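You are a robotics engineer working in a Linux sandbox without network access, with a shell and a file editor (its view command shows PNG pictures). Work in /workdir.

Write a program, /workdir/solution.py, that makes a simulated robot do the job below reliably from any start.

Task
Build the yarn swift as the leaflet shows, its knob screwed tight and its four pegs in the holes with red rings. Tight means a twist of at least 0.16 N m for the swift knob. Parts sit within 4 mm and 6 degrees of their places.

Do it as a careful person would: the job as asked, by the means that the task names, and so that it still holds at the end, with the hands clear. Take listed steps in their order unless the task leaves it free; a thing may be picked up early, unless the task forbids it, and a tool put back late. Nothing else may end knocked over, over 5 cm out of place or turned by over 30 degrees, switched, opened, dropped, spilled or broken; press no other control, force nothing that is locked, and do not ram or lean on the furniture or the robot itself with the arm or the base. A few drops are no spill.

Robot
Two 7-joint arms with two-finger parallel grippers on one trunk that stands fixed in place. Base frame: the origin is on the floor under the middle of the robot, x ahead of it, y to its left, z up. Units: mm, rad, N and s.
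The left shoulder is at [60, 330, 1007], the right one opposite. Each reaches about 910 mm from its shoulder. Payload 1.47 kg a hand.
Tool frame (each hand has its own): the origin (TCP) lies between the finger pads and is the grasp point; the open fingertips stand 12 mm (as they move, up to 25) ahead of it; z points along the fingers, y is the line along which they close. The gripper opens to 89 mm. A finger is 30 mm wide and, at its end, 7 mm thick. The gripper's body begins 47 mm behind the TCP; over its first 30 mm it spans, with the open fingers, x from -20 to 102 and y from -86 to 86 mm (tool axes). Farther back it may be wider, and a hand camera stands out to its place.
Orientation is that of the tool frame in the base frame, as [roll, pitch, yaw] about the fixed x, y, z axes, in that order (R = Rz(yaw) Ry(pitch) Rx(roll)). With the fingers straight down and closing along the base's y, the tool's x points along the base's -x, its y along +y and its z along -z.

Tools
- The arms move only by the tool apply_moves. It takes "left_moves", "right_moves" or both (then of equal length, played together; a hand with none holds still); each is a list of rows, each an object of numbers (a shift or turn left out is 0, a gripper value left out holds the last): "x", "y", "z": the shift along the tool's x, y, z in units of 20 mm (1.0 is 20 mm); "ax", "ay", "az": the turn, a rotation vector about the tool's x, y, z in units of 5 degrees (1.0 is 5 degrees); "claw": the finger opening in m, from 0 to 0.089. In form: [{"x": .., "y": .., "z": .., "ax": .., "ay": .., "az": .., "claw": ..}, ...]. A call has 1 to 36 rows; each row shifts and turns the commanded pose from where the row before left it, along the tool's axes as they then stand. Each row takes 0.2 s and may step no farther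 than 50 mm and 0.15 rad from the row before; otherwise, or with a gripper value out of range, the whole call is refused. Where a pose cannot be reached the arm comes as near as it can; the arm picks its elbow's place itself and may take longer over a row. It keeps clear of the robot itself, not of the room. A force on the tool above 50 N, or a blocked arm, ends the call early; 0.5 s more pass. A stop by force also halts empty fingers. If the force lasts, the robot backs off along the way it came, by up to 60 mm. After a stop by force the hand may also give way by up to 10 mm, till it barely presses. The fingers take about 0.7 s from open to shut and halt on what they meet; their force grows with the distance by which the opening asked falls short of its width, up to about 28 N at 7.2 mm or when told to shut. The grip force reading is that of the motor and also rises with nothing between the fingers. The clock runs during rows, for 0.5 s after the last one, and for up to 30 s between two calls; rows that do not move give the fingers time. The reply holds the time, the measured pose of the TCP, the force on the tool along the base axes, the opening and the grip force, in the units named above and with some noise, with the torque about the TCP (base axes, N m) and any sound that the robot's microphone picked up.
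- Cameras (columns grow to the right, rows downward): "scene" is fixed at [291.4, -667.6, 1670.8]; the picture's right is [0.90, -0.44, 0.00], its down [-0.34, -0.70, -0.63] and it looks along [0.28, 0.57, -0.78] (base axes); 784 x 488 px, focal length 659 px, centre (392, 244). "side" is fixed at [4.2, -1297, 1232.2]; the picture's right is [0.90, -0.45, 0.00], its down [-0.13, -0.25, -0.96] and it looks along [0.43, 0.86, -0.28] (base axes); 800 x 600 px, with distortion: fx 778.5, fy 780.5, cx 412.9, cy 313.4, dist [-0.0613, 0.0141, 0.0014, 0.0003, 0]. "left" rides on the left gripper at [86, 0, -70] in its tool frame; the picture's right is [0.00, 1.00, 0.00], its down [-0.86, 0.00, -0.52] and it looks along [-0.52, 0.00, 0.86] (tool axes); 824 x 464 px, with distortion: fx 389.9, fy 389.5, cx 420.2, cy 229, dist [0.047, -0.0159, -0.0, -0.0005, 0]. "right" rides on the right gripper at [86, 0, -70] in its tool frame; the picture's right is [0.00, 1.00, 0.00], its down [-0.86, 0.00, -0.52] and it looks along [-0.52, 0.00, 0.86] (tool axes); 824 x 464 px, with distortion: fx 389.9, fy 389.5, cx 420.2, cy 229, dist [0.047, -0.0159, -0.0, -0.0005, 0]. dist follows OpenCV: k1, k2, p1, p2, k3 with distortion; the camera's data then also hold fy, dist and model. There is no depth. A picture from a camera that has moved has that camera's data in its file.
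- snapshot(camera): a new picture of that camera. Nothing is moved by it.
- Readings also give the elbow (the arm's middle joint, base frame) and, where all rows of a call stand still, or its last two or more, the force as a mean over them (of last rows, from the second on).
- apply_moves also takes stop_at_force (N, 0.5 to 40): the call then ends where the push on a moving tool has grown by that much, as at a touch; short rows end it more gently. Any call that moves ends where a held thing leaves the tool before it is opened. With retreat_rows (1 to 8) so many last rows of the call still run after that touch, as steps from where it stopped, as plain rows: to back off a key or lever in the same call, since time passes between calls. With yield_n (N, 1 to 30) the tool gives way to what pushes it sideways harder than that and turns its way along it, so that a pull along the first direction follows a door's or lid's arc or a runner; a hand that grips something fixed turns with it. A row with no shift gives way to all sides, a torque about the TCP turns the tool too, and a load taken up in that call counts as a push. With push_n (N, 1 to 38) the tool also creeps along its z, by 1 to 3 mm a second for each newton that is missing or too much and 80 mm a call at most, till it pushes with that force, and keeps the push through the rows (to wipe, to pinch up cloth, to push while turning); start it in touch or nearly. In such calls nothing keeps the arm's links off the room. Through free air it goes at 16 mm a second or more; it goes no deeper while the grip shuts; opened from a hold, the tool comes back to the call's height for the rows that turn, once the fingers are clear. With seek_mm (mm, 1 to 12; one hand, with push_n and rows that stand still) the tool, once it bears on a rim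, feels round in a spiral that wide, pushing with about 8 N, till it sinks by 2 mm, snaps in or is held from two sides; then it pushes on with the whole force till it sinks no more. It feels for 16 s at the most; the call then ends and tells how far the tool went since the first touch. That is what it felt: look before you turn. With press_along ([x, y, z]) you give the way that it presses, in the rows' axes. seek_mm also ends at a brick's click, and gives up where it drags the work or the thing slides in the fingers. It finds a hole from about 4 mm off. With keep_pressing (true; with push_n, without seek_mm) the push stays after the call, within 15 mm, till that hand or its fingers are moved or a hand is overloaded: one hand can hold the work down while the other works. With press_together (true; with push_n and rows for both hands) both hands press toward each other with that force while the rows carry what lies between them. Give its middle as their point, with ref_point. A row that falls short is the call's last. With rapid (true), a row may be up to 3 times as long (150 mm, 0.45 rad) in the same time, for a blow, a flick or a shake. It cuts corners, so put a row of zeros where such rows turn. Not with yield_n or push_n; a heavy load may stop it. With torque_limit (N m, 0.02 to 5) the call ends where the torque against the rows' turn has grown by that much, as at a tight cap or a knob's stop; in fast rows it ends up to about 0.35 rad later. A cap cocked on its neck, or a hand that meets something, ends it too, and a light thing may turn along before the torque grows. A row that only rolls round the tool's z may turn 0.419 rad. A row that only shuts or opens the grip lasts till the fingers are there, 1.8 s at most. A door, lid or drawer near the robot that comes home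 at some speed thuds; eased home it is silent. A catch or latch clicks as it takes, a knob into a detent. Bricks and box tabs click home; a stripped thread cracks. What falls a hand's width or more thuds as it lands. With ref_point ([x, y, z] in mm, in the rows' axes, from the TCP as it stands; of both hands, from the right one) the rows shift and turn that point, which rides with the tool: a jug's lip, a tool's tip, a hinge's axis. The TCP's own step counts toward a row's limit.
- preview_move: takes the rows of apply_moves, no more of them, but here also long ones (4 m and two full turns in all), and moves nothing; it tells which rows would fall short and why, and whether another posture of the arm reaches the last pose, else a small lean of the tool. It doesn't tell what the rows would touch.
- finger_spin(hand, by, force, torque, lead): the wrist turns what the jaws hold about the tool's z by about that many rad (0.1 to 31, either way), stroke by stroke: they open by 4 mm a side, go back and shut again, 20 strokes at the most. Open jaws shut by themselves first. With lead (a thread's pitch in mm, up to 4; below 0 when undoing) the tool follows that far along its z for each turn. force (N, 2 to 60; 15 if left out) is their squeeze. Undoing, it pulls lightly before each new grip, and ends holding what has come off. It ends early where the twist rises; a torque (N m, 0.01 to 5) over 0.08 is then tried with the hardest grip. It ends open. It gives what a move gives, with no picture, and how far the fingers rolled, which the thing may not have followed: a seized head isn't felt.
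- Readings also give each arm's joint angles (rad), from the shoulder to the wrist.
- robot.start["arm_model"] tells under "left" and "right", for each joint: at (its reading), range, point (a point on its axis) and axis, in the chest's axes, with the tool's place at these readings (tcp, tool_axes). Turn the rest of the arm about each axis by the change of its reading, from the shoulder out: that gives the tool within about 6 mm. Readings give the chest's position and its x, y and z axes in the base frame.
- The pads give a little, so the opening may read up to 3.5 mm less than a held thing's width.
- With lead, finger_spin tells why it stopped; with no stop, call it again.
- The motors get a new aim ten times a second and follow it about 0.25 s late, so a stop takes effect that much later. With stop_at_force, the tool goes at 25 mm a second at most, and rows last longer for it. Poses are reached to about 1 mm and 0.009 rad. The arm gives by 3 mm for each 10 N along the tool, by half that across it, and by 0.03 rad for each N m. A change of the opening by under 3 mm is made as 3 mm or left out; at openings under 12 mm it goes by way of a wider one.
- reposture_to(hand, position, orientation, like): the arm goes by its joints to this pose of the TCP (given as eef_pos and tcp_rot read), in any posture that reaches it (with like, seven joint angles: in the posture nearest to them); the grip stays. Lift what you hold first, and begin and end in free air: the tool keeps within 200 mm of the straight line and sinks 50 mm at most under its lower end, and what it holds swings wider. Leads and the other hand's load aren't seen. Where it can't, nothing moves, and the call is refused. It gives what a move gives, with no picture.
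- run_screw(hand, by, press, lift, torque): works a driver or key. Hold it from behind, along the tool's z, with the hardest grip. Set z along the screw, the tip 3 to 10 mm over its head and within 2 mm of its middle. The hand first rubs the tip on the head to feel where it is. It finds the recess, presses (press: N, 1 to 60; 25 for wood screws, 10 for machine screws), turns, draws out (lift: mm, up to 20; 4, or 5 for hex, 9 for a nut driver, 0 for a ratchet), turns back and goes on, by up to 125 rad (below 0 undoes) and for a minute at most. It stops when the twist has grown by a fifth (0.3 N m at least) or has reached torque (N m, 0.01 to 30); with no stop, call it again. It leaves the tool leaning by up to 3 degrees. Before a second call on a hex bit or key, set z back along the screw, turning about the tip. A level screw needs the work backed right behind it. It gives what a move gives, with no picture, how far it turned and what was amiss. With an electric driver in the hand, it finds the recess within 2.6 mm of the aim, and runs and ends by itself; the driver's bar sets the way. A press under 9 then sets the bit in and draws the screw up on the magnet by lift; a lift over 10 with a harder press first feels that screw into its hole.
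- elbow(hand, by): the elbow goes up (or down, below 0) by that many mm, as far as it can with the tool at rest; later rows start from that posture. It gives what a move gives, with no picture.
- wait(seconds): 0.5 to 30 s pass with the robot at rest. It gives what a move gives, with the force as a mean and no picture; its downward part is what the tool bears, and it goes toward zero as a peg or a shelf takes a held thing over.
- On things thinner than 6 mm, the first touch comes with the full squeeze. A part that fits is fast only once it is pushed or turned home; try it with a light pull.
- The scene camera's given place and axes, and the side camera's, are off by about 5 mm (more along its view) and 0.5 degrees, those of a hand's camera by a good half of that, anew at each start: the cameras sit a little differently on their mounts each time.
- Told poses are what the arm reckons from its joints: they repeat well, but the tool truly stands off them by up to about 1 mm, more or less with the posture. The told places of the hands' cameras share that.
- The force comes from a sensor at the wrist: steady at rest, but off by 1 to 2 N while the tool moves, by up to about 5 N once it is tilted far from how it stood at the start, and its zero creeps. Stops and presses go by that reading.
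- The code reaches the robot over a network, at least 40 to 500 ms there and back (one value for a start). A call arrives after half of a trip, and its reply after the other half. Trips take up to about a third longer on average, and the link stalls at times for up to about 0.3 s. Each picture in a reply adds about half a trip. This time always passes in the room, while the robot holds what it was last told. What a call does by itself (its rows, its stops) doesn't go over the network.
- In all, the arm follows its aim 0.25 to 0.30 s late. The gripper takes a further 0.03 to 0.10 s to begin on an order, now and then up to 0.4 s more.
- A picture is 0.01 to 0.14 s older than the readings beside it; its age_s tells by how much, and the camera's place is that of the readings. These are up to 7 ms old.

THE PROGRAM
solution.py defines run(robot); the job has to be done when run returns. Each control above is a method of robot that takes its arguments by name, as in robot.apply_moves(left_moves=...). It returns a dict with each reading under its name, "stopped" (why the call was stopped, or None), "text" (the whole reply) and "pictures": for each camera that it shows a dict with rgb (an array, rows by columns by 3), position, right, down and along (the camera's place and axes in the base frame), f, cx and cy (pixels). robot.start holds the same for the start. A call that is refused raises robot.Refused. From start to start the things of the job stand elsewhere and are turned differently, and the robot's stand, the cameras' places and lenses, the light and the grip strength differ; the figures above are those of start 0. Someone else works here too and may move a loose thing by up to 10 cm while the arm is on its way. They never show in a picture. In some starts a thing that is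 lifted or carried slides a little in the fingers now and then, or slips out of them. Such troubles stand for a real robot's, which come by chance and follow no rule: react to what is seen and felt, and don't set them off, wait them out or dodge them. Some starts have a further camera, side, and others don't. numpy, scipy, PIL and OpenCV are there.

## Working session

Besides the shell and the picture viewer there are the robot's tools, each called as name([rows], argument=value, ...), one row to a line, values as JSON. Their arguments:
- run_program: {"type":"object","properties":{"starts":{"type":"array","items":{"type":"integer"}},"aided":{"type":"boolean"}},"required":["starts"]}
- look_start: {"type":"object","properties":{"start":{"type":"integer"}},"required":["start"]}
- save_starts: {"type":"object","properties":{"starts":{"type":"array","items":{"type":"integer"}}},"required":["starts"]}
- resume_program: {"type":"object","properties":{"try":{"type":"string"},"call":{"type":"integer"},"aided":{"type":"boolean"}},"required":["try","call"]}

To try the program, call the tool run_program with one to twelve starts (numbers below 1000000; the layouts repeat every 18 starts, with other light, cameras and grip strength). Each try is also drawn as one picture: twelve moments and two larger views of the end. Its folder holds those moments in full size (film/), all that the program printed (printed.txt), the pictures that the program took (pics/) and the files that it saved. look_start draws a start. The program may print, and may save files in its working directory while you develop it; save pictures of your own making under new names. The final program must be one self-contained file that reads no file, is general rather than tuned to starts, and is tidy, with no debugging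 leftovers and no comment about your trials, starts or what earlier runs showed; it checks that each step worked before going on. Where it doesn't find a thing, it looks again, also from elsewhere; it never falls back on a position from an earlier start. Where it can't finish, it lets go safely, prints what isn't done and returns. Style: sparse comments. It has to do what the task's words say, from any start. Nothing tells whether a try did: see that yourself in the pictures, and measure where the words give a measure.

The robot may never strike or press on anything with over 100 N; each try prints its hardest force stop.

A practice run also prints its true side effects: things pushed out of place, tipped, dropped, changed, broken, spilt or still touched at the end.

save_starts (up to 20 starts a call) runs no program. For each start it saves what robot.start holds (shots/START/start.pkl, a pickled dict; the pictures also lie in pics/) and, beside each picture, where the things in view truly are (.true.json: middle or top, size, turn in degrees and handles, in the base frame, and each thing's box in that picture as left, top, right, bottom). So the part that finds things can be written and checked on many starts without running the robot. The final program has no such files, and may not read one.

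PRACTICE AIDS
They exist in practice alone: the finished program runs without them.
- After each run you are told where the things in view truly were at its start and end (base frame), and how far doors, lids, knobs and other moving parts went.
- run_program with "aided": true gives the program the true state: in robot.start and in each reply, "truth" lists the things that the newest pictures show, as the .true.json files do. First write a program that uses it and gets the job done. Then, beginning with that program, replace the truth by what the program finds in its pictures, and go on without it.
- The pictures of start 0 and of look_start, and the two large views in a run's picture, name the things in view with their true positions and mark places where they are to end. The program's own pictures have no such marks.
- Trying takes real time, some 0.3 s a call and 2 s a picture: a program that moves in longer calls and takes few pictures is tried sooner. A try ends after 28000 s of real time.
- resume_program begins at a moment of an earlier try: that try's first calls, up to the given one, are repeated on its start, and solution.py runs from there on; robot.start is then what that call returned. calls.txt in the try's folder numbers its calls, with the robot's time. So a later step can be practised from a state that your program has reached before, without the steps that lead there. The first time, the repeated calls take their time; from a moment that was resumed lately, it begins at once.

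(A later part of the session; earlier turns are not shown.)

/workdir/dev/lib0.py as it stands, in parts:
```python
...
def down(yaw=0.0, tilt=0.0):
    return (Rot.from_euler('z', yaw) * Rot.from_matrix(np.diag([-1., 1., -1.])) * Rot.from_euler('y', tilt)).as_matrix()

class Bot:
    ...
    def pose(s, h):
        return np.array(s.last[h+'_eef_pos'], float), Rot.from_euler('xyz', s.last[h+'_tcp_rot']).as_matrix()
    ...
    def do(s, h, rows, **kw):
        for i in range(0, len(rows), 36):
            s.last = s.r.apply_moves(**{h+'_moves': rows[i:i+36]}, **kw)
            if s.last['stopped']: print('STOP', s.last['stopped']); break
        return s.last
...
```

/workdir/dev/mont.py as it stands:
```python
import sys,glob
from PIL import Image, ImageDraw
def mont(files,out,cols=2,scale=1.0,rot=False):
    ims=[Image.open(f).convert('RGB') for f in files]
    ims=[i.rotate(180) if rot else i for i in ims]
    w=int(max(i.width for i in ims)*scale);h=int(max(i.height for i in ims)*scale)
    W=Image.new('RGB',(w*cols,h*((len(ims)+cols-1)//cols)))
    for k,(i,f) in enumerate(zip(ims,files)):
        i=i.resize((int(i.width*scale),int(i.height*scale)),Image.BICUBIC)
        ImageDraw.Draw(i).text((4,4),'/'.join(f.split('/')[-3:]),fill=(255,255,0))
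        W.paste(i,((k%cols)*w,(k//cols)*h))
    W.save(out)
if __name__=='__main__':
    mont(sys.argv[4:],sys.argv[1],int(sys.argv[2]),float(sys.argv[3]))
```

View /workdir/v/a.png

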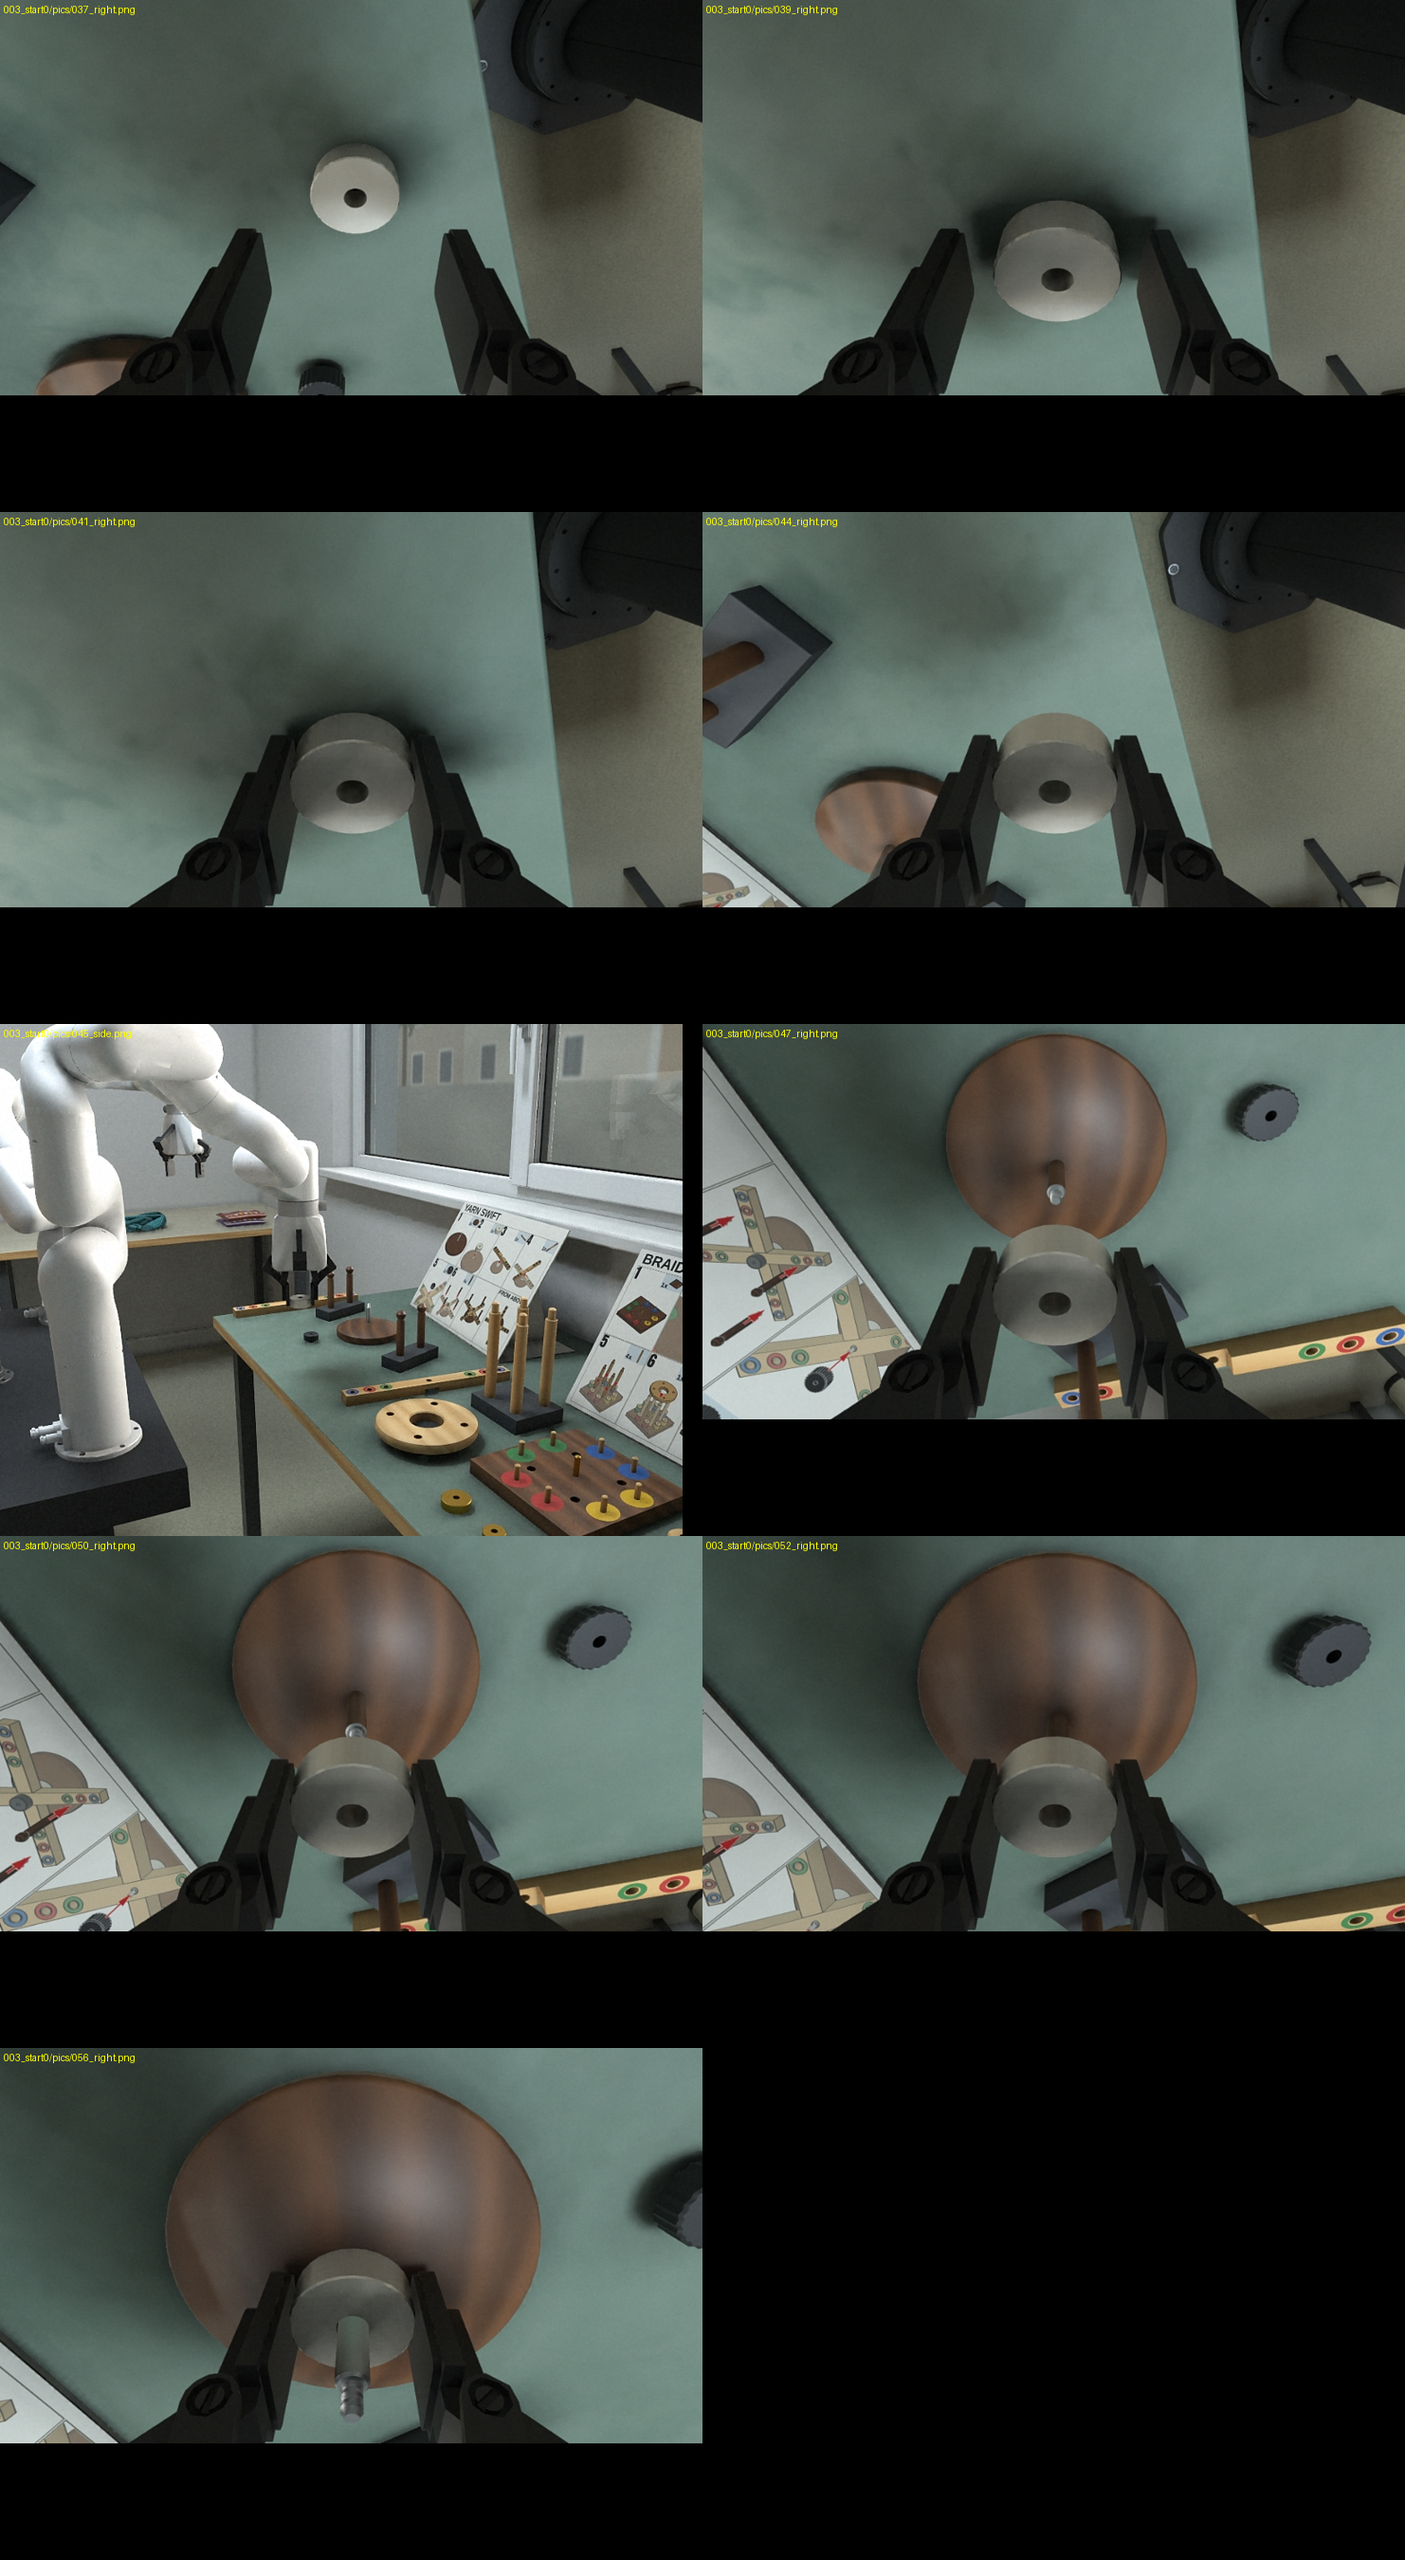

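```bash
cd /workdir; cat dev/lib0.py > solution.py; cat >> solution.py <<'E'
def run(robot):
    b = Bot(robot)
    h='right'
    rng=np.random.default_rng(0)
    cmd=list(b.pose(h))
    def rows(rs,tag=''):
        for r in rs:
            cmd[0]=cmd[0]+cmd[1]@np.array([r.get(k,0) for k in 'xyz'])*20
            cmd[1]=cmd[1]@Rot.from_rotvec(np.radians(5)*np.array([r.get(k,0) for k in ('ax','ay','az')])).as_matrix()
        b.do(h,rs)
        p,R=b.pose(h)
        print(tag,'e',(cmd[1].T@(p-cmd[0])).round(2),(Rot.from_matrix(cmd[1].T@R).as_rotvec()*1000).round(0),'t',b.last['t'])
    def to(p,R,tag): rows(b.rows(h,np.array(p,float),R,start=tuple(cmd)),tag)
    to([450,-400,1000],down(0.3),'long')
    rows([{'x':0}],'zero')
    for i in range(6):
        to(np.array([500,-300,980])+rng.uniform(-60,60,3),down(1+rng.uniform(-.3,.3)),'long')
        rows([{'x':0}],'zero')
    for i in range(8):
        d=rng.uniform(-.5,.5,3)/20
        rows([dict(x=.2,y=.2,z=-.2),dict(x=-.2+d[0],y=-.2+d[1],z=.2+d[2])],'outback %s'%(d*20).round(2))
    for i in range(8):
        d=rng.uniform(-.5,.5,3)/20
        rows([dict(x=.2,y=.2,z=-.2,ax=.4,ay=.4,az=.4),dict(x=-.2+d[0],y=-.2+d[1],z=.2+d[2],ax=-.4,ay=-.4,az=-.4)],'outback rot %s'%(d*20).round(2))
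    for i in range(8):
        d=rng.uniform(-5,5,3)/20
        rows([dict(x=d[0],y=d[1],z=d[2])],'one %s'%(d*20).round(2))
    for i in range(4):
        rows([dict(z=.17*(-1)**i)]*9,'z')
    for i in range(12):
        rows([dict(y=.01)],'y.2')
    for i in range(12):
        rows([dict(y=-.01)],'-y.2')
E
```

```text
(no output)
```

run_program(starts=[0])

```text
start 0: the program ran to its end; ended at 81 s after 66 calls; force stops 0; side effects: none; picture: runs/004_start0/film.png
truly, at the start (base frame, mm): swift base middle [671.0, -42.0, 758.0], turned -115.0 degrees; bearing ring middle [459.0, -164.0, 728.0], turned 111.0 degrees; lower swift arm middle [602.0, 215.0, 730.0], turned -2.0 degrees; upper swift arm middle [631.0, -356.0, 730.0], turned -7.0 degrees; swift peg middle [649.0, 114.0, 783.0], turned -73.0 degrees; swift peg middle [711.0, 133.0, 783.0], turned -73.0 degrees; swift peg middle [642.0, -233.0, 783.0], turned -72.0 degrees; swift peg middle [703.0, -213.0, 783.0], turned -72.0 degrees; swift knob middle [539.0, -22.0, 729.0], turned 76.0 degrees; large counterweight middle [465.0, -680.0, 726.0], turned -90.0 degrees; braiding stand top middle [530.0, -505.0, 743.0], turned -90.0 degrees; peg block middle [680.0, 123.0, 732.0], turned -73.0 degrees; rest block middle [530.0, -505.0, 727.0], turned -90.0 degrees; braiding stand leg middle [680.0, -539.0, 821.0], turned -90.0 degrees; braiding stand leg middle [680.0, -471.0, 821.0], turned -90.0 degrees; braiding stand base middle [630.0, -725.0, 747.0], turned -90.0 degrees
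truly, at the end (base frame, mm): swift base middle [671.0, -42.0, 758.0], turned -115.0 degrees; bearing ring middle [459.0, -164.0, 728.0], turned 111.0 degrees; lower swift arm middle [602.0, 215.0, 730.0], turned -2.0 degrees; upper swift arm middle [631.0, -356.0, 730.0], turned -7.0 degrees; swift peg middle [649.0, 114.0, 783.0], turned -73.0 degrees; swift peg middle [711.0, 133.0, 783.0], turned -73.0 degrees; swift peg middle [642.0, -233.0, 783.0], turned -72.0 degrees; swift peg middle [703.0, -213.0, 783.0], turned -72.0 degrees; swift knob middle [539.0, -22.0, 729.0], turned 76.0 degrees; braiding stand top middle [530.0, -505.0, 743.0], turned -90.0 degrees; rest block middle [530.0, -505.0, 727.0], turned -90.0 degrees; braiding stand leg middle [680.0, -471.0, 821.0], turned -90.0 degrees; braiding stand leg middle [680.0, -539.0, 821.0], turned -90.0 degrees; braiding stand leg middle [740.0, -471.0, 821.0], turned -90.0 degrees; peg block middle [680.0, 123.0, 732.0], turned -73.0 degrees; peg block middle [672.0, -223.0, 732.0], turned -72.0 degrees
. -2. -0.] t 28.0
outback [ 0.39 -0.27  0.12] e [0.29 0.04 0.21] [ 4. -2. -0.] t 29.2
outback rot [-0.42  0.33  0.29] e [-0.51  0.38 -0.29] [-2.  4.  3.] t 30.4
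outback rot [-0.26  0.38 -0.44] e [-0.24  0.14 -0.06] [6. 5. 1.] t 31.6
outback rot [-0.16 -0.35 -0.05] e [ 0.1  -0.27  0.2 ] [-2.  5. -4.] t 32.8
outback rot [ 0.3  -0.27 -0.45] e [-0.34  0.06  0.48] [1. 3. 5.] t 34.0
outback rot [-0.1  -0.3  -0.41] e [-0.45 -0.31 -0.29] [2. 3. 5.] t 35.1
outback rot [ 0.08 -0.2   0.17] e [-0.16  0.38  0.45] [4. 2. 3.] t 36.3
outback rot [-0.3   0.44 -0.13] e [-0.35 -0.23  0.17] [7. 0. 3.] t 37.5
outback rot [-0.39  0.13  0.43] e [-0.35 -0.68  0.74] [-0. -0.  1.] t 38.7
one [-0.6   4.55 -0.  ] e [-0.33 -0.07  0.74] [ 2. -2.  3.] t 39.7
one [-0.75  1.2   4.95] e [-0.01 -0.37  0.19] [-0. -0.  3.] t 40.7
one [ 4.49 -0.4   2.58] e [-0.35 -0.23 -0.19] [ 2. -2.  3.] t 41.8
one [-0.03  0.29  2.86] e [ 0.17 -0.66  0.45] [2. 0. 3.] t 42.7
one [-0.85  2.34  2.11] e [0.46 0.22 0.64] [-0. -0.  3.] t 43.7
one [ 4.32 -3.85  2.29] e [-0.19 -0.33  0.35] [-0. -2.  1.] t 44.7
one [ 4.27  4.68 -4.85] e [ 0.01 -0.13  0.2 ] [ 2. -2.  1.] t 45.7
one [3.64 4.81 4.57] e [0.22 0.04 0.73] [-0. -2.  3.] t 46.7
z e [ 0.04 -0.09  0.23] [-0. -0.  1.] t 49.3
z e [-0.13 -0.    0.43] [2. 0. 3.] t 51.9
z e [-0.32 -0.36  0.83] [-0. -0.  1.] t 54.5
z e [ 0.08 -0.45  0.43] [-0. -0.  3.] t 57.1
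y.2 e [-0.01 -0.61  0.43] [-0. -0.  3.] t 58.1
y.2 e [-0.01 -0.81  0.43] [-0. -0.  3.] t 59.1
y.2 e [-0.03  0.02  0.43] [-0. -0.  3.] t 60.1
y.2 e [-0.03 -0.18  0.33] [-0. -0.  3.] t 61.1
y.2 e [-0.03 -0.38  0.33] [-0. -0.  3.] t 62.2
y.2 e [-0.03 -0.58  0.33] [-0. -0.  3.] t 63.2
y.2 e [-0.03 -0.78  0.33] [-0. -0.  3.] t 64.2
y.2 e [0.08 0.09 0.23] [-0. -0.  3.] t 65.2
y.2 e [ 0.12 -0.02  0.23] [-0. -0.  3.] t 66.2
y.2 e [ 0.12 -0.22  0.23] [-0. -0.  3.] t 67.2
y.2 e [ 0.12 -0.42  0.23] [-0. -0.  3.] t 68.1
y.2 e [ 0.12 -0.62  0.23] [-0. -0.  3.] t 69.2
-y.2 e [ 0.12 -0.42  0.23] [-0. -0.  3.] t 70.2
-y.2 e [ 0.12 -0.22  0.23] [-0. -0.  3.] t 71.1
-y.2 e [ 0.12 -0.02  0.23] [-0. -0.  3.] t 72.1
-y.2 e [0.12 0.18 0.23] [-0. -0.  3.] t 73.1
-y.2 e [0.12 0.38 0.23] [-0. -0.  3.] t 74.1
-y.2 e [ 0.06 -0.62  0.33] [-0. -0.  3.] t 75.1
-y.2 e [ 0.06 -0.42  0.33] [-0. -0.  3.] t 76.1
-y.2 e [ 0.06 -0.22  0.33] [-0. -0.  3.] t 77.1
-y.2 e [ 0.06 -0.02  0.33] [-0. -0.  3.] t 78.2
-y.2 e [-0.03  0.22  0.33] [-0. -0.  3.] t 79.1
-y.2 e [-0.1  -0.56  0.43] [2. 0. 3.] t 80.1
-y.2 e [-0.1  -0.36  0.43] [-0. -0.  3.] t 81.1
```

```bash
cd /workdir; cat runs/004_start0/printed.txt | cut -c1-200
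```

```text
long e [-0.32  0.01  0.1 ] [-0.  4.  0.] t 1.9
zero e [-0.18  0.26  0.2 ] [-2.  2.  0.] t 3.0
long e [ 0.56 -0.14  0.52] [4. 2. 4.] t 5.3
zero e [ 0.56 -0.14  0.52] [4. 4. 4.] t 7.1
long e [0.02 0.2  0.4 ] [ 2.  2. -1.] t 8.7
zero e [0.19 0.34 0.5 ] [-1. -0.  1.] t 9.7
long e [-0.53 -0.72  0.6 ] [-2. -2.  0.] t 11.3
zero e [-0.11  0.03  0.2 ] [-4. -2. -3.] t 12.3
long e [-0.34 -0.25  0.36] [-1. -4. -3.] t 13.7
zero e [-0.21  0.32  0.46] [ 2. -2. -1.] t 14.7
long e [ 0.17  0.1  -0.03] [ 1.  7. -3.] t 15.8
zero e [ 0.08  0.16 -0.03] [ 1.  5. -3.] t 16.8
long e [-0.11  0.4   0.07] [ 7. -4. -2.] t 18.4
zero e [-0.17  0.08 -0.03] [ 6. -2. -0.] t 19.4
outback [ 0.12 -0.12  0.5 ] e [ 0.25 -0.3   0.18] [ 4. -2. -0.] t 20.6
outback [0.48 0.19 0.15] e [-0.04  0.32  0.03] [ 6. -2. -0.] t 21.9
outback [ 0.19 -0.11 -0.36] e [-0.1   0.02 -0.11] [ 6. -2. -0.] t 23.0
outback [ 0.22  0.03 -0.19] e [-0.54  0.22 -0.02] [ 6. -2. -0.] t 24.2
outback [-0.01  0.39  0.43] e [-0.92  0.6  -0.25] [ 6. -2. -0.] t 25.6
outback [-0.14  0.07 -0.18] e [-0.34  0.07 -0.37] [ 6. -2. -0.] t 26.8
outback [ 0.09 -0.16 -0.11] e [-0.44 -0.21  0.23] [ 4. -2. -0.] t 28.0
outback [ 0.39 -0.27  0.12] e [0.29 0.04 0.21] [ 4. -2. -0.] t 29.2
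outback rot [-0.42  0.33  0.29] e [-0.51  0.38 -0.29] [-2.  4.  3.] t 30.4
outback rot [-0.26  0.38 -0.44] e [-0.24  0.14 -0.06] [6. 5. 1.] t 31.6
outback rot [-0.16 -0.35 -0.05] e [ 0.1  -0.27  0.2 ] [-2.  5. -4.] t 32.8
outback rot [ 0.3  -0.27 -0.45] e [-0.34  0.06  0.48] [1. 3. 5.] t 34.0
outback rot [-0.1  -0.3  -0.41] e [-0.45 -0.31 -0.29] [2. 3. 5.] t 35.1
outback rot [ 0.08 -0.2   0.17] e [-0.16  0.38  0.45] [4. 2. 3.] t 36.3
outback rot [-0.3   0.44 -0.13] e [-0.35 -0.23  0.17] [7. 0. 3.] t 37.5
outback rot [-0.39  0.13  0.43] e [-0.35 -0.68  0.74] [-0. -0.  1.] t 38.7
one [-0.6   4.55 -0.  ] e [-0.33 -0.07  0.74] [ 2. -2.  3.] t 39.7
one [-0.75  1.2   4.95] e [-0.01 -0.37  0.19] [-0. -0.  3.] t 40.7
one [ 4.49 -0.4   2.58] e [-0.35 -0.23 -0.19] [ 2. -2.  3.] t 41.8
one [-0.03  0.29  2.86] e [ 0.17 -0.66  0.45] [2. 0. 3.] t 42.7
one [-0.85  2.34  2.11] e [0.46 0.22 0.64] [-0. -0.  3.] t 43.7
one [ 4.32 -3.85  2.29] e [-0.19 -0.33  0.35] [-0. -2.  1.] t 44.7
one [ 4.27  4.68 -4.85] e [ 0.01 -0.13  0.2 ] [ 2. -2.  1.] t 45.7
one [3.64 4.81 4.57] e [0.22 0.04 0.73] [-0. -2.  3.] t 46.7
z e [ 0.04 -0.09  0.23] [-0. -0.  1.] t 49.3
z e [-0.13 -0.    0.43] [2. 0. 3.] t 51.9
z e [-0.32 -0.36  0.83] [-0. -0.  1.] t 54.5
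z e [ 0.08 -0.45  0.43] [-0. -0.  3.] t 57.1
y.2 e [-0.01 -0.61  0.43] [-0. -0.  3.] t 58.1
y.2 e [-0.01 -0.81  0.43] [-0. -0.  3.] t 59.1
y.2 e [-0.03  0.02  0.43] [-0. -0.  3.] t 60.1
y.2 e [-0.03 -0.18  0.33] [-0. -0.  3.] t 61.1
y.2 e [-0.03 -0.38  0.33] [-0. -0.  3.] t 62.2
y.2 e [-0.03 -0.58  0.33] [-0. -0.  3.] t 63.2
y.2 e [-0.03 -0.78  0.33] [-0. -0.  3.] t 64.2
y.2 e [0.08 0.09 0.23] [-0. -0.  3.] t 65.2
y.2 e [ 0.12 -0.02  0.23] [-0. -0.  3.] t 66.2
y.2 e [ 0.12 -0.22  0.23] [-0. -0.  3.] t 67.2
y.2 e [ 0.12 -0.42  0.23] [-0. -0.  3.] t 68.1
y.2 e [ 0.12 -0.62  0.23] [-0. -0.  3.] t 69.2
-y.2 e [ 0.12 -0.42  0.23] [-0. -0.  3.] t 70.2
-y.2 e [ 0.12 -0.22  0.23] [-0. -0.  3.] t 71.1
-y.2 e [ 0.12 -0.02  0.23] [-0. -0.  3.] t 72.1
-y.2 e [0.12 0.18 0.23] [-0. -0.  3.] t 73.1
-y.2 e [0.12 0.38 0.23] [-0. -0.  3.] t 74.1
-y.2 e [ 0.06 -0.62  0.33] [-0. -0.  3.] t 75.1
-y.2 e [ 0.06 -0.42  0.33] [-0. -0.  3.] t 76.1
-y.2 e [ 0.06 -0.22  0.33] [-0. -0.  3.] t 77.1
-y.2 e [ 0.06 -0.02  0.33] [-0. -0.  3.] t 78.2
-y.2 e [-0.03  0.22  0.33] [-0. -0.  3.] t 79.1
-y.2 e [-0.1  -0.56  0.43] [2. 0. 3.] t 80.1
-y.2 e [-0.1  -0.36  0.43] [-0. -0.  3.] t 81.1
```

```bash
cd /workdir; cat > dev/lib1.py <<'E'
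import numpy as np, cv2, pickle
from scipy.spatial.transform import Rotation as Rot
np.set_printoptions(suppress=True, linewidth=200)
def down(yaw=0.0, tilt=0.0):
    return (Rot.from_euler('z', np.radians(yaw)) * Rot.from_matrix(np.diag([-1., 1., -1.])) * Rot.from_euler('y', np.radians(tilt))).as_matrix()
def u(a): return np.array([np.cos(np.radians(a)), np.sin(np.radians(a)), 0])
class H:
    def __init__(s, robot, h):
        s.r = robot; s.h = h; s.last = robot.start; s.cmd = s.pose()
    def pose(s):
        return np.array(s.last[s.h+'_eef_pos'], float), Rot.from_euler('xyz', s.last[s.h+'_tcp_rot']).as_matrix()
    def show(s, tag):
        L=s.last; h=s.h
        print(tag, h, 't', L['t'], L[h+'_eef_pos'], L[h+'_tcp_rot'], 'F', L[h+'_contact_force'], 'T', L[h+'_wrist_torque'], 'op', L[h+'_opening'], L[h+'_gripper_force'], 'q7', L[h+'_joint angles'][6])
        known=('t:','left_','right_','chest','left joints','right joints')
        for l in L['text'].split('\n'):
            if not l.startswith(known): print('    >', l)
    def truth(s, *names):
        r=s.r.snapshot(camera='scene')
        for t in r['truth']:
            if any(n in t['name'] for n in names): print('    T', t['name'], t['centre'], t['yaw'], t['tilt'], t['foot_top_z'], {a:b for a,b in t.items() if a not in('name','centre','size','yaw','tilt','foot_top_z','box')})
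    def do(s, rows, tag='do', **kw):
        s.last = s.r.apply_moves(**{s.h+'_moves': rows}, **kw); s.cmd = s.pose(); s.show(tag)
    def call(s, name, **kw):
        s.last = getattr(s.r, name)(**kw); s.cmd = s.pose(); s.show(name)
    def go(s, p1, R1, claw=None, step=40., ang=.14, tag=None, **kw):
        p1 = np.array(p1, float); p0, R0 = s.cmd
        rv = Rot.from_matrix(R0.T @ R1).as_rotvec()
        n = int(max(1, np.ceil(np.linalg.norm(p1-p0)/step), np.ceil(np.linalg.norm(rv)/ang)))
        rows = []
        for i in range(n):
            R = R0 @ Rot.from_rotvec(rv*i/n).as_matrix()
            d = R.T @ (p1-p0)/n/20; a = np.degrees(rv/n)/5
            rows.append(dict(x=d[0], y=d[1], z=d[2], ax=a[0], ay=a[1], az=a[2]))
        if claw is not None: rows[0]['claw'] = claw/1000
        s.last = s.r.apply_moves(**{s.h+'_moves': rows}, **kw)
        s.cmd = (p1, R1)
        if s.last['stopped'] or np.linalg.norm(s.pose()[0]-p1) > 2.5:
            s.cmd = s.pose(); tag = tag or 'short'
        if tag: s.show(tag)
    def snap(s, cam=None): return s.r.snapshot(camera=cam or s.h)['pictures'][cam or s.h]
E
cat dev/lib1.py > solution.py; cat >> solution.py <<'E'
def run(robot):
    L,R=H(robot,'left'),H(robot,'right')
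    B=np.array([671,-42,0.]); Z=np.array([0,0,1.])
    L.go([450,400,1050],down(90)); L.go([500,400,1000],down(178))
    R.go([400,-500,1000],down(60))
    R.go([459,-164,850],down(100),claw=60)
    R.go([459,-164,746.5],down(100),step=25)
    R.do([{'claw':0}],'grip')
    R.go([459,-164,880],down(100)); R.go(B+Z*880,down(150)); R.go(B+Z*828,down(150))
    R.go(B+Z*750,down(150),step=4,stop_at_force=10,tag='ring down')
    R.truth('base','bearing')
    R.do([{'claw':.06}],'open')
    R.go(B+Z*880,down(150)); R.snap(); R.truth('base','bearing')
    R.go([450,-450,950],down(173))
    c=np.array([602,215,0.])-45*u(-2)
    L.go(c+Z*880,down(178),claw=42); L.go(c+Z*747,down(178),step=25); L.snap()
    L.do([{'claw':0}],'grip'); L.snap()
    L.go(c+Z*900,down(178),tag='lift'); L.snap(); L.truth('lower')
    c=B-45*u(-40)
    L.go(c+Z*900,down(140)); L.snap(); L.go(c+Z*830,down(140)); L.snap(); L.truth('lower')
    L.go(c+Z*770,down(140),step=4,stop_at_force=10,tag='lower down'); L.snap()
    L.truth('base','bearing','lower')
    L.do([{'claw':.042}],'open')
    L.go(c+Z*900,down(140)); L.snap(); L.truth('base','bearing','lower')
    L.go([450,400,1000],down(150))
    c=np.array([631,-356,0.])-45*u(-7)
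    R.go(c+Z*880,down(173),claw=42); R.go(c+Z*747,down(173),step=25); R.snap()
    R.do([{'claw':0}],'grip'); R.snap()
    R.go(c+Z*900,down(173),tag='lift'); R.snap(); R.truth('upper')
    c=B-45*u(50)
    R.go(c+Z*900,down(230)); R.snap(); R.go(c+Z*830,down(230)); R.snap(); R.truth('upper')
    R.go(c+Z*770,down(230),step=4,stop_at_force=10,tag='upper down'); R.snap()
    R.truth('base','bearing','arm')
E
```

```text
(no output)
```

run_program(starts=[0], aided=true)

```text
start 0: the program ran to its end; ended at 73 s after 53 calls; force stops 0; side effects: swift upper is still touched; picture: runs/005_start0/film.png
truly, at the start (base frame, mm): swift base middle [671.0, -42.0, 758.0], turned -115.0 degrees; bearing ring middle [459.0, -164.0, 728.0], turned 111.0 degrees; lower swift arm middle [602.0, 215.0, 730.0], turned -2.0 degrees; upper swift arm middle [631.0, -356.0, 730.0], turned -7.0 degrees; swift peg middle [649.0, 114.0, 783.0], turned -73.0 degrees; swift peg middle [711.0, 133.0, 783.0], turned -73.0 degrees; swift peg middle [642.0, -233.0, 783.0], turned -72.0 degrees; swift peg middle [703.0, -213.0, 783.0], turned -72.0 degrees; swift knob middle [539.0, -22.0, 729.0], turned 76.0 degrees; large counterweight middle [465.0, -680.0, 726.0], turned -90.0 degrees; braiding stand top middle [530.0, -505.0, 743.0], turned -90.0 degrees; peg block middle [680.0, 123.0, 732.0], turned -73.0 degrees; rest block middle [530.0, -505.0, 727.0], turned -90.0 degrees; braiding stand leg middle [680.0, -539.0, 821.0], turned -90.0 degrees; braiding stand leg middle [680.0, -471.0, 821.0], turned -90.0 degrees; braiding stand base middle [630.0, -725.0, 747.0], turned -90.0 degrees
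truly, at the end (base frame, mm): swift base middle [671.0, -42.0, 758.0], turned -115.0 degrees; bearing ring middle [671.0, -42.0, 758.0], turned 164.0 degrees; lower swift arm middle [671.0, -42.0, 776.0], turned -35.0 degrees; upper swift arm middle [670.0, -42.0, 796.0], turned 50.0 degrees; swift peg middle [649.0, 114.0, 783.0], turned -73.0 degrees; swift peg middle [711.0, 133.0, 783.0], turned -73.0 degrees; swift peg middle [642.0, -233.0, 783.0], turned -72.0 degrees; swift peg middle [703.0, -213.0, 783.0], turned -72.0 degrees; swift knob middle [539.0, -22.0, 729.0], turned 76.0 degrees; peg block middle [672.0, -223.0, 732.0], turned -72.0 degrees; peg block middle [680.0, 123.0, 732.0], turned -73.0 degrees; leaflet middle [942.0, -115.0, 853.0], turned -97.0 degrees; braiding stand leg middle [680.0, -471.0, 821.0], turned -90.0 degrees; braiding stand leg middle [740.0, -471.0, 821.0], turned -90.0 degrees; leg block middle [710.0, -505.0, 733.0], turned -90.0 degrees; braiding stand top middle [530.0, -505.0, 743.0], turned -90.0 degrees
aring ring [672.0, -43.0, 795.0] 163.0 4 [785.0, 804.0] {}
open right t 23.8 [671.5, -42.6, 812.7] [-3.14, 0.002, -0.527] F [0.3, 0.0, -0.1] T [0.01, 0.05, 0.0] op 59.9 0.1 q7 1.218
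    T swift base [671.0, -42.0, 758.0] -115.0 0 [720.0, 796.0] {}
    T bearing ring [672.0, -43.0, 790.0] 166.0 13 [776.0, 804.0] {}
grip left t 35.5 [556.1, 217.0, 747.2] [-3.142, 0.002, -0.037] F [-0.8, 0.4, 1.8] T [-0.05, -0.06, 0.02] op 28.1 27.8 q7 -0.052
lift left t 37.6 [556.7, 216.4, 899.8] [-3.142, 0.005, -0.038] F [0.1, 0.1, -1.0] T [-0.01, 0.06, 0.01] op 28.1 28.1 q7 0.094
    T lower swift arm [603.0, 215.0, 882.0] -2.0 0 [872.0, 893.0] {}
    T lower swift arm [673.0, -42.0, 812.0] -40.0 0 [802.0, 822.0] {}
lower down left t 45.7 [637.5, -13.2, 813.4] [-3.14, 0.0, -0.699] F [0.2, 0.0, -0.9] T [0.03, 0.07, 0.0] op 28.1 28.1 q7 -0.255
    > stopped in row 7 (left hand): the force on the tool changed by as much as was asked; the commanded pose now lies on the row's line, as far along as the tool got
    T swift base [671.0, -42.0, 758.0] -115.0 0 [720.0, 796.0] {}
    T bearing ring [671.0, -42.0, 758.0] 163.0 0 [750.0, 766.0] {}
    T lower swift arm [673.0, -42.0, 797.0] -40.0 1 [784.0, 811.0] {}
open left t 47.8 [637.8, -13.1, 813.9] [-3.14, 0.0, -0.698] F [0.0, 0.1, 0.2] T [-0.03, 0.0, 0.01] op 42.5 0.1 q7 -0.255
    T swift base [671.0, -42.0, 758.0] -115.0 0 [720.0, 796.0] {}
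    T bearing ring [671.0, -42.0, 758.0] 163.0 0 [750.0, 766.0] {}
    T lower swift arm [673.0, -42.0, 792.0] -40.0 12 [751.0, 832.0] {}
grip right t 61.3 [588.3, -351.8, 748.0] [3.14, -0.006, -0.121] F [-0.6, -0.1, 2.6] T [0.02, 0.12, 0.07] op 28.1 27.4 q7 0.44
lift right t 63.5 [585.6, -350.5, 898.2] [-3.141, 0.002, -0.122] F [0.1, -0.7, -0.9] T [0.11, 0.08, -0.01] op 28.1 28.0 q7 0.276
    T upper swift arm [630.0, -356.0, 880.0] -7.0 0 [869.0, 891.0] {}
    T upper swift arm [670.0, -43.0, 811.0] 50.0 0 [801.0, 822.0] {}
upper down right t 72.2 [642.3, -74.8, 813.7] [-3.139, -0.005, 0.876] F [-0.2, -0.3, 0.7] T [0.08, 0.02, 0.01] op 28.1 27.5 q7 -0.112
    > stopped in row 7 (right hand): the force on the tool changed by as much as was asked; the commanded pose now lies on the row's line, as far along as the tool got
    T swift base [671.0, -42.0, 758.0] -115.0 0 [720.0, 796.0] {}
    T bearing ring [671.0, -42.0, 758.0] 164.0 0 [750.0, 766.0] {}
    T lower swift arm [671.0, -42.0, 776.0] -35.0 0 [766.0, 786.0] {}
    T upper swift arm [670.0, -42.0, 796.0] 50.0 1 [784.0, 807.0] {}
```

```bash
cd /workdir; cat runs/005_start0/printed.txt | cut -c1-250 | grep -v braid; python3 dev/mont.py v/a.png 3 0.6 $(ls runs/005_start0/pics/*.png | tail -n +5 | grep -v scene)
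```

```text
grip right t 14.8 [458.5, -163.5, 745.9] [3.142, -0.002, -1.394] F [0.2, -0.1, 0.0] T [0.02, 0.03, 0.0] op 41.1 27.2 q7 2.087
ring down right t 22.0 [671.4, -42.9, 812.7] [-3.14, 0.002, -0.527] F [0.3, 0.0, -0.2] T [0.01, 0.06, 0.0] op 40.7 27.2 q7 1.218
    > stopped in row 7 (right hand): the force on the tool changed by as much as was asked; the commanded pose now lies on the row's line, as far along as the tool got
    T swift base [671.0, -42.0, 758.0] -115.0 0 [720.0, 796.0] {}
    T bearing ring [672.0, -43.0, 795.0] 163.0 4 [785.0, 804.0] {}
open right t 23.8 [671.5, -42.6, 812.7] [-3.14, 0.002, -0.527] F [0.3, 0.0, -0.1] T [0.01, 0.05, 0.0] op 59.9 0.1 q7 1.218
    T swift base [671.0, -42.0, 758.0] -115.0 0 [720.0, 796.0] {}
    T bearing ring [672.0, -43.0, 790.0] 166.0 13 [776.0, 804.0] {}
grip left t 35.5 [556.1, 217.0, 747.2] [-3.142, 0.002, -0.037] F [-0.8, 0.4, 1.8] T [-0.05, -0.06, 0.02] op 28.1 27.8 q7 -0.052
lift left t 37.6 [556.7, 216.4, 899.8] [-3.142, 0.005, -0.038] F [0.1, 0.1, -1.0] T [-0.01, 0.06, 0.01] op 28.1 28.1 q7 0.094
    T lower swift arm [603.0, 215.0, 882.0] -2.0 0 [872.0, 893.0] {}
    T lower swift arm [673.0, -42.0, 812.0] -40.0 0 [802.0, 822.0] {}
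lower down left t 45.7 [637.5, -13.2, 813.4] [-3.14, 0.0, -0.699] F [0.2, 0.0, -0.9] T [0.03, 0.07, 0.0] op 28.1 28.1 q7 -0.255
    > stopped in row 7 (left hand): the force on the tool changed by as much as was asked; the commanded pose now lies on the row's line, as far along as the tool got
    T swift base [671.0, -42.0, 758.0] -115.0 0 [720.0, 796.0] {}
    T bearing ring [671.0, -42.0, 758.0] 163.0 0 [750.0, 766.0] {}
    T lower swift arm [673.0, -42.0, 797.0] -40.0 1 [784.0, 811.0] {}
open left t 47.8 [637.8, -13.1, 813.9] [-3.14, 0.0, -0.698] F [0.0, 0.1, 0.2] T [-0.03, 0.0, 0.01] op 42.5 0.1 q7 -0.255
    T swift base [671.0, -42.0, 758.0] -115.0 0 [720.0, 796.0] {}
    T bearing ring [671.0, -42.0, 758.0] 163.0 0 [750.0, 766.0] {}
    T lower swift arm [673.0, -42.0, 792.0] -40.0 12 [751.0, 832.0] {}
grip right t 61.3 [588.3, -351.8, 748.0] [3.14, -0.006, -0.121] F [-0.6, -0.1, 2.6] T [0.02, 0.12, 0.07] op 28.1 27.4 q7 0.44
lift right t 63.5 [585.6, -350.5, 898.2] [-3.141, 0.002, -0.122] F [0.1, -0.7, -0.9] T [0.11, 0.08, -0.01] op 28.1 28.0 q7 0.276
    T upper swift arm [630.0, -356.0, 880.0] -7.0 0 [869.0, 891.0] {}
    T upper swift arm [670.0, -43.0, 811.0] 50.0 0 [801.0, 822.0] {}
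upper down right t 72.2 [642.3, -74.8, 813.7] [-3.139, -0.005, 0.876] F [-0.2, -0.3, 0.7] T [0.08, 0.02, 0.01] op 28.1 27.5 q7 -0.112
    > stopped in row 7 (right hand): the force on the tool changed by as much as was asked; the commanded pose now lies on the row's line, as far along as the tool got
    T swift base [671.0, -42.0, 758.0] -115.0 0 [720.0, 796.0] {}
    T bearing ring [671.0, -42.0, 758.0] 164.0 0 [750.0, 766.0] {}
    T lower swift arm [671.0, -42.0, 776.0] -35.0 0 [766.0, 786.0] {}
    T upper swift arm [670.0, -42.0, 796.0] 50.0 1 [784.0, 807.0] {}
```

View /workdir/v/a.png

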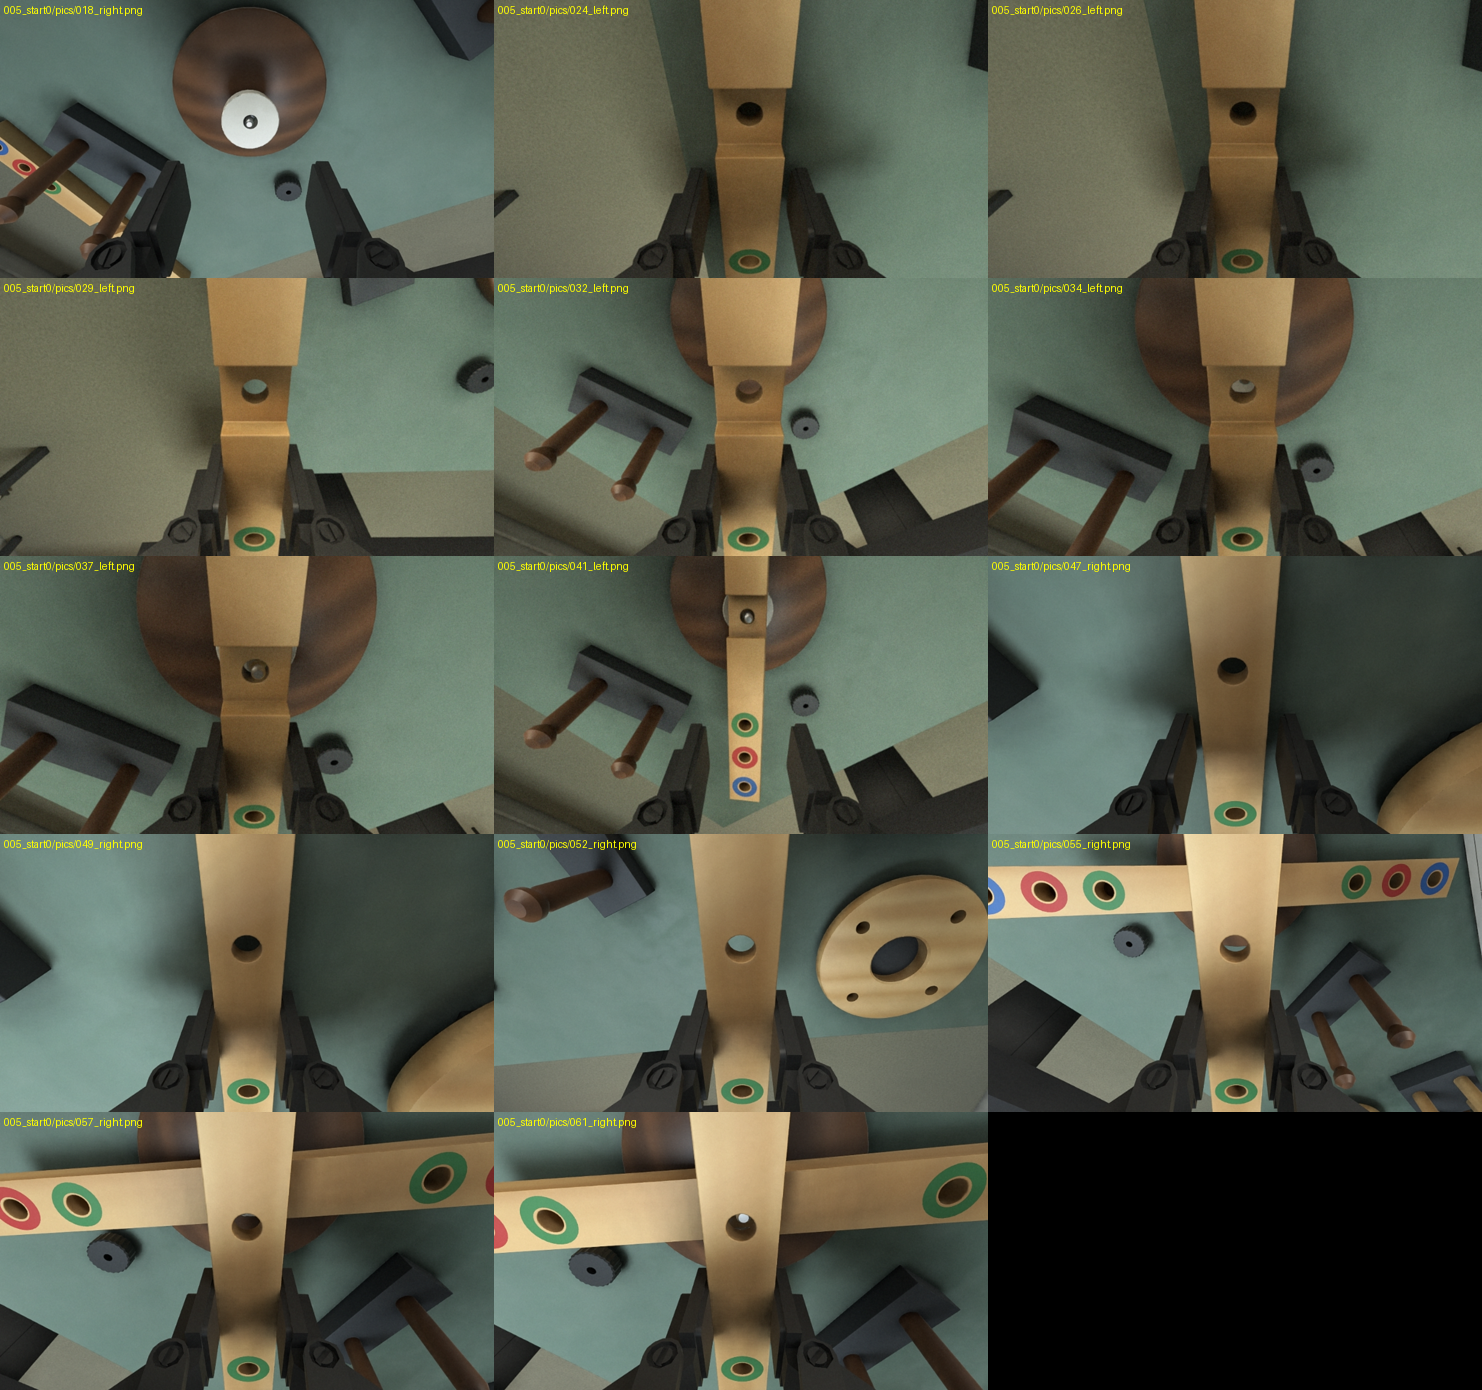

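```bash
cd /workdir; cat dev/lib1.py > solution.py; cat >> solution.py <<'E'
def run(robot):
    L,R=H(robot,'left'),H(robot,'right')
    B=np.array([671,-42,0.]); Z=np.array([0,0,1.])
    L.go([450,400,1050],down(90)); L.go([500,400,1000],down(178))
    R.go([400,-500,1000],down(60))
    R.go([459,-164,850],down(100),claw=60)
    R.go([459,-164,746.5],down(100),step=25)
    R.do([{'claw':0}],'grip')
    R.go([459,-164,880],down(100)); R.go(B+Z*880,down(150)); 
    for off in ([1,0,0],[0,-1.5,0],[-1.2,1,0],[0,1,0],[-1,-1,0]):
        R.go(B+Z*828+off,down(150))
        R.go(B+Z*800+off,down(150),step=2,stop_at_force=3,tag='ring down %s'%off)
        R.truth('base','bearing')
        R.do([{'x':0}]*3,'seek',push_n=6,seek_mm=2.5)
        R.truth('base','bearing')
        R.go(R.cmd[0]*[1,1,0]+Z*830,down(150),step=10)
    R.go(B+Z*800+off,down(150),step=2,stop_at_force=3,tag='ring down %s'%off)
    R.do([{'x':0}]*3,'seek',push_n=6,seek_mm=2.5)
    for i in range(4):
        R.do([{'x':.1}],'side'); R.truth('base','bearing')
E
```

```text
(no output)
```

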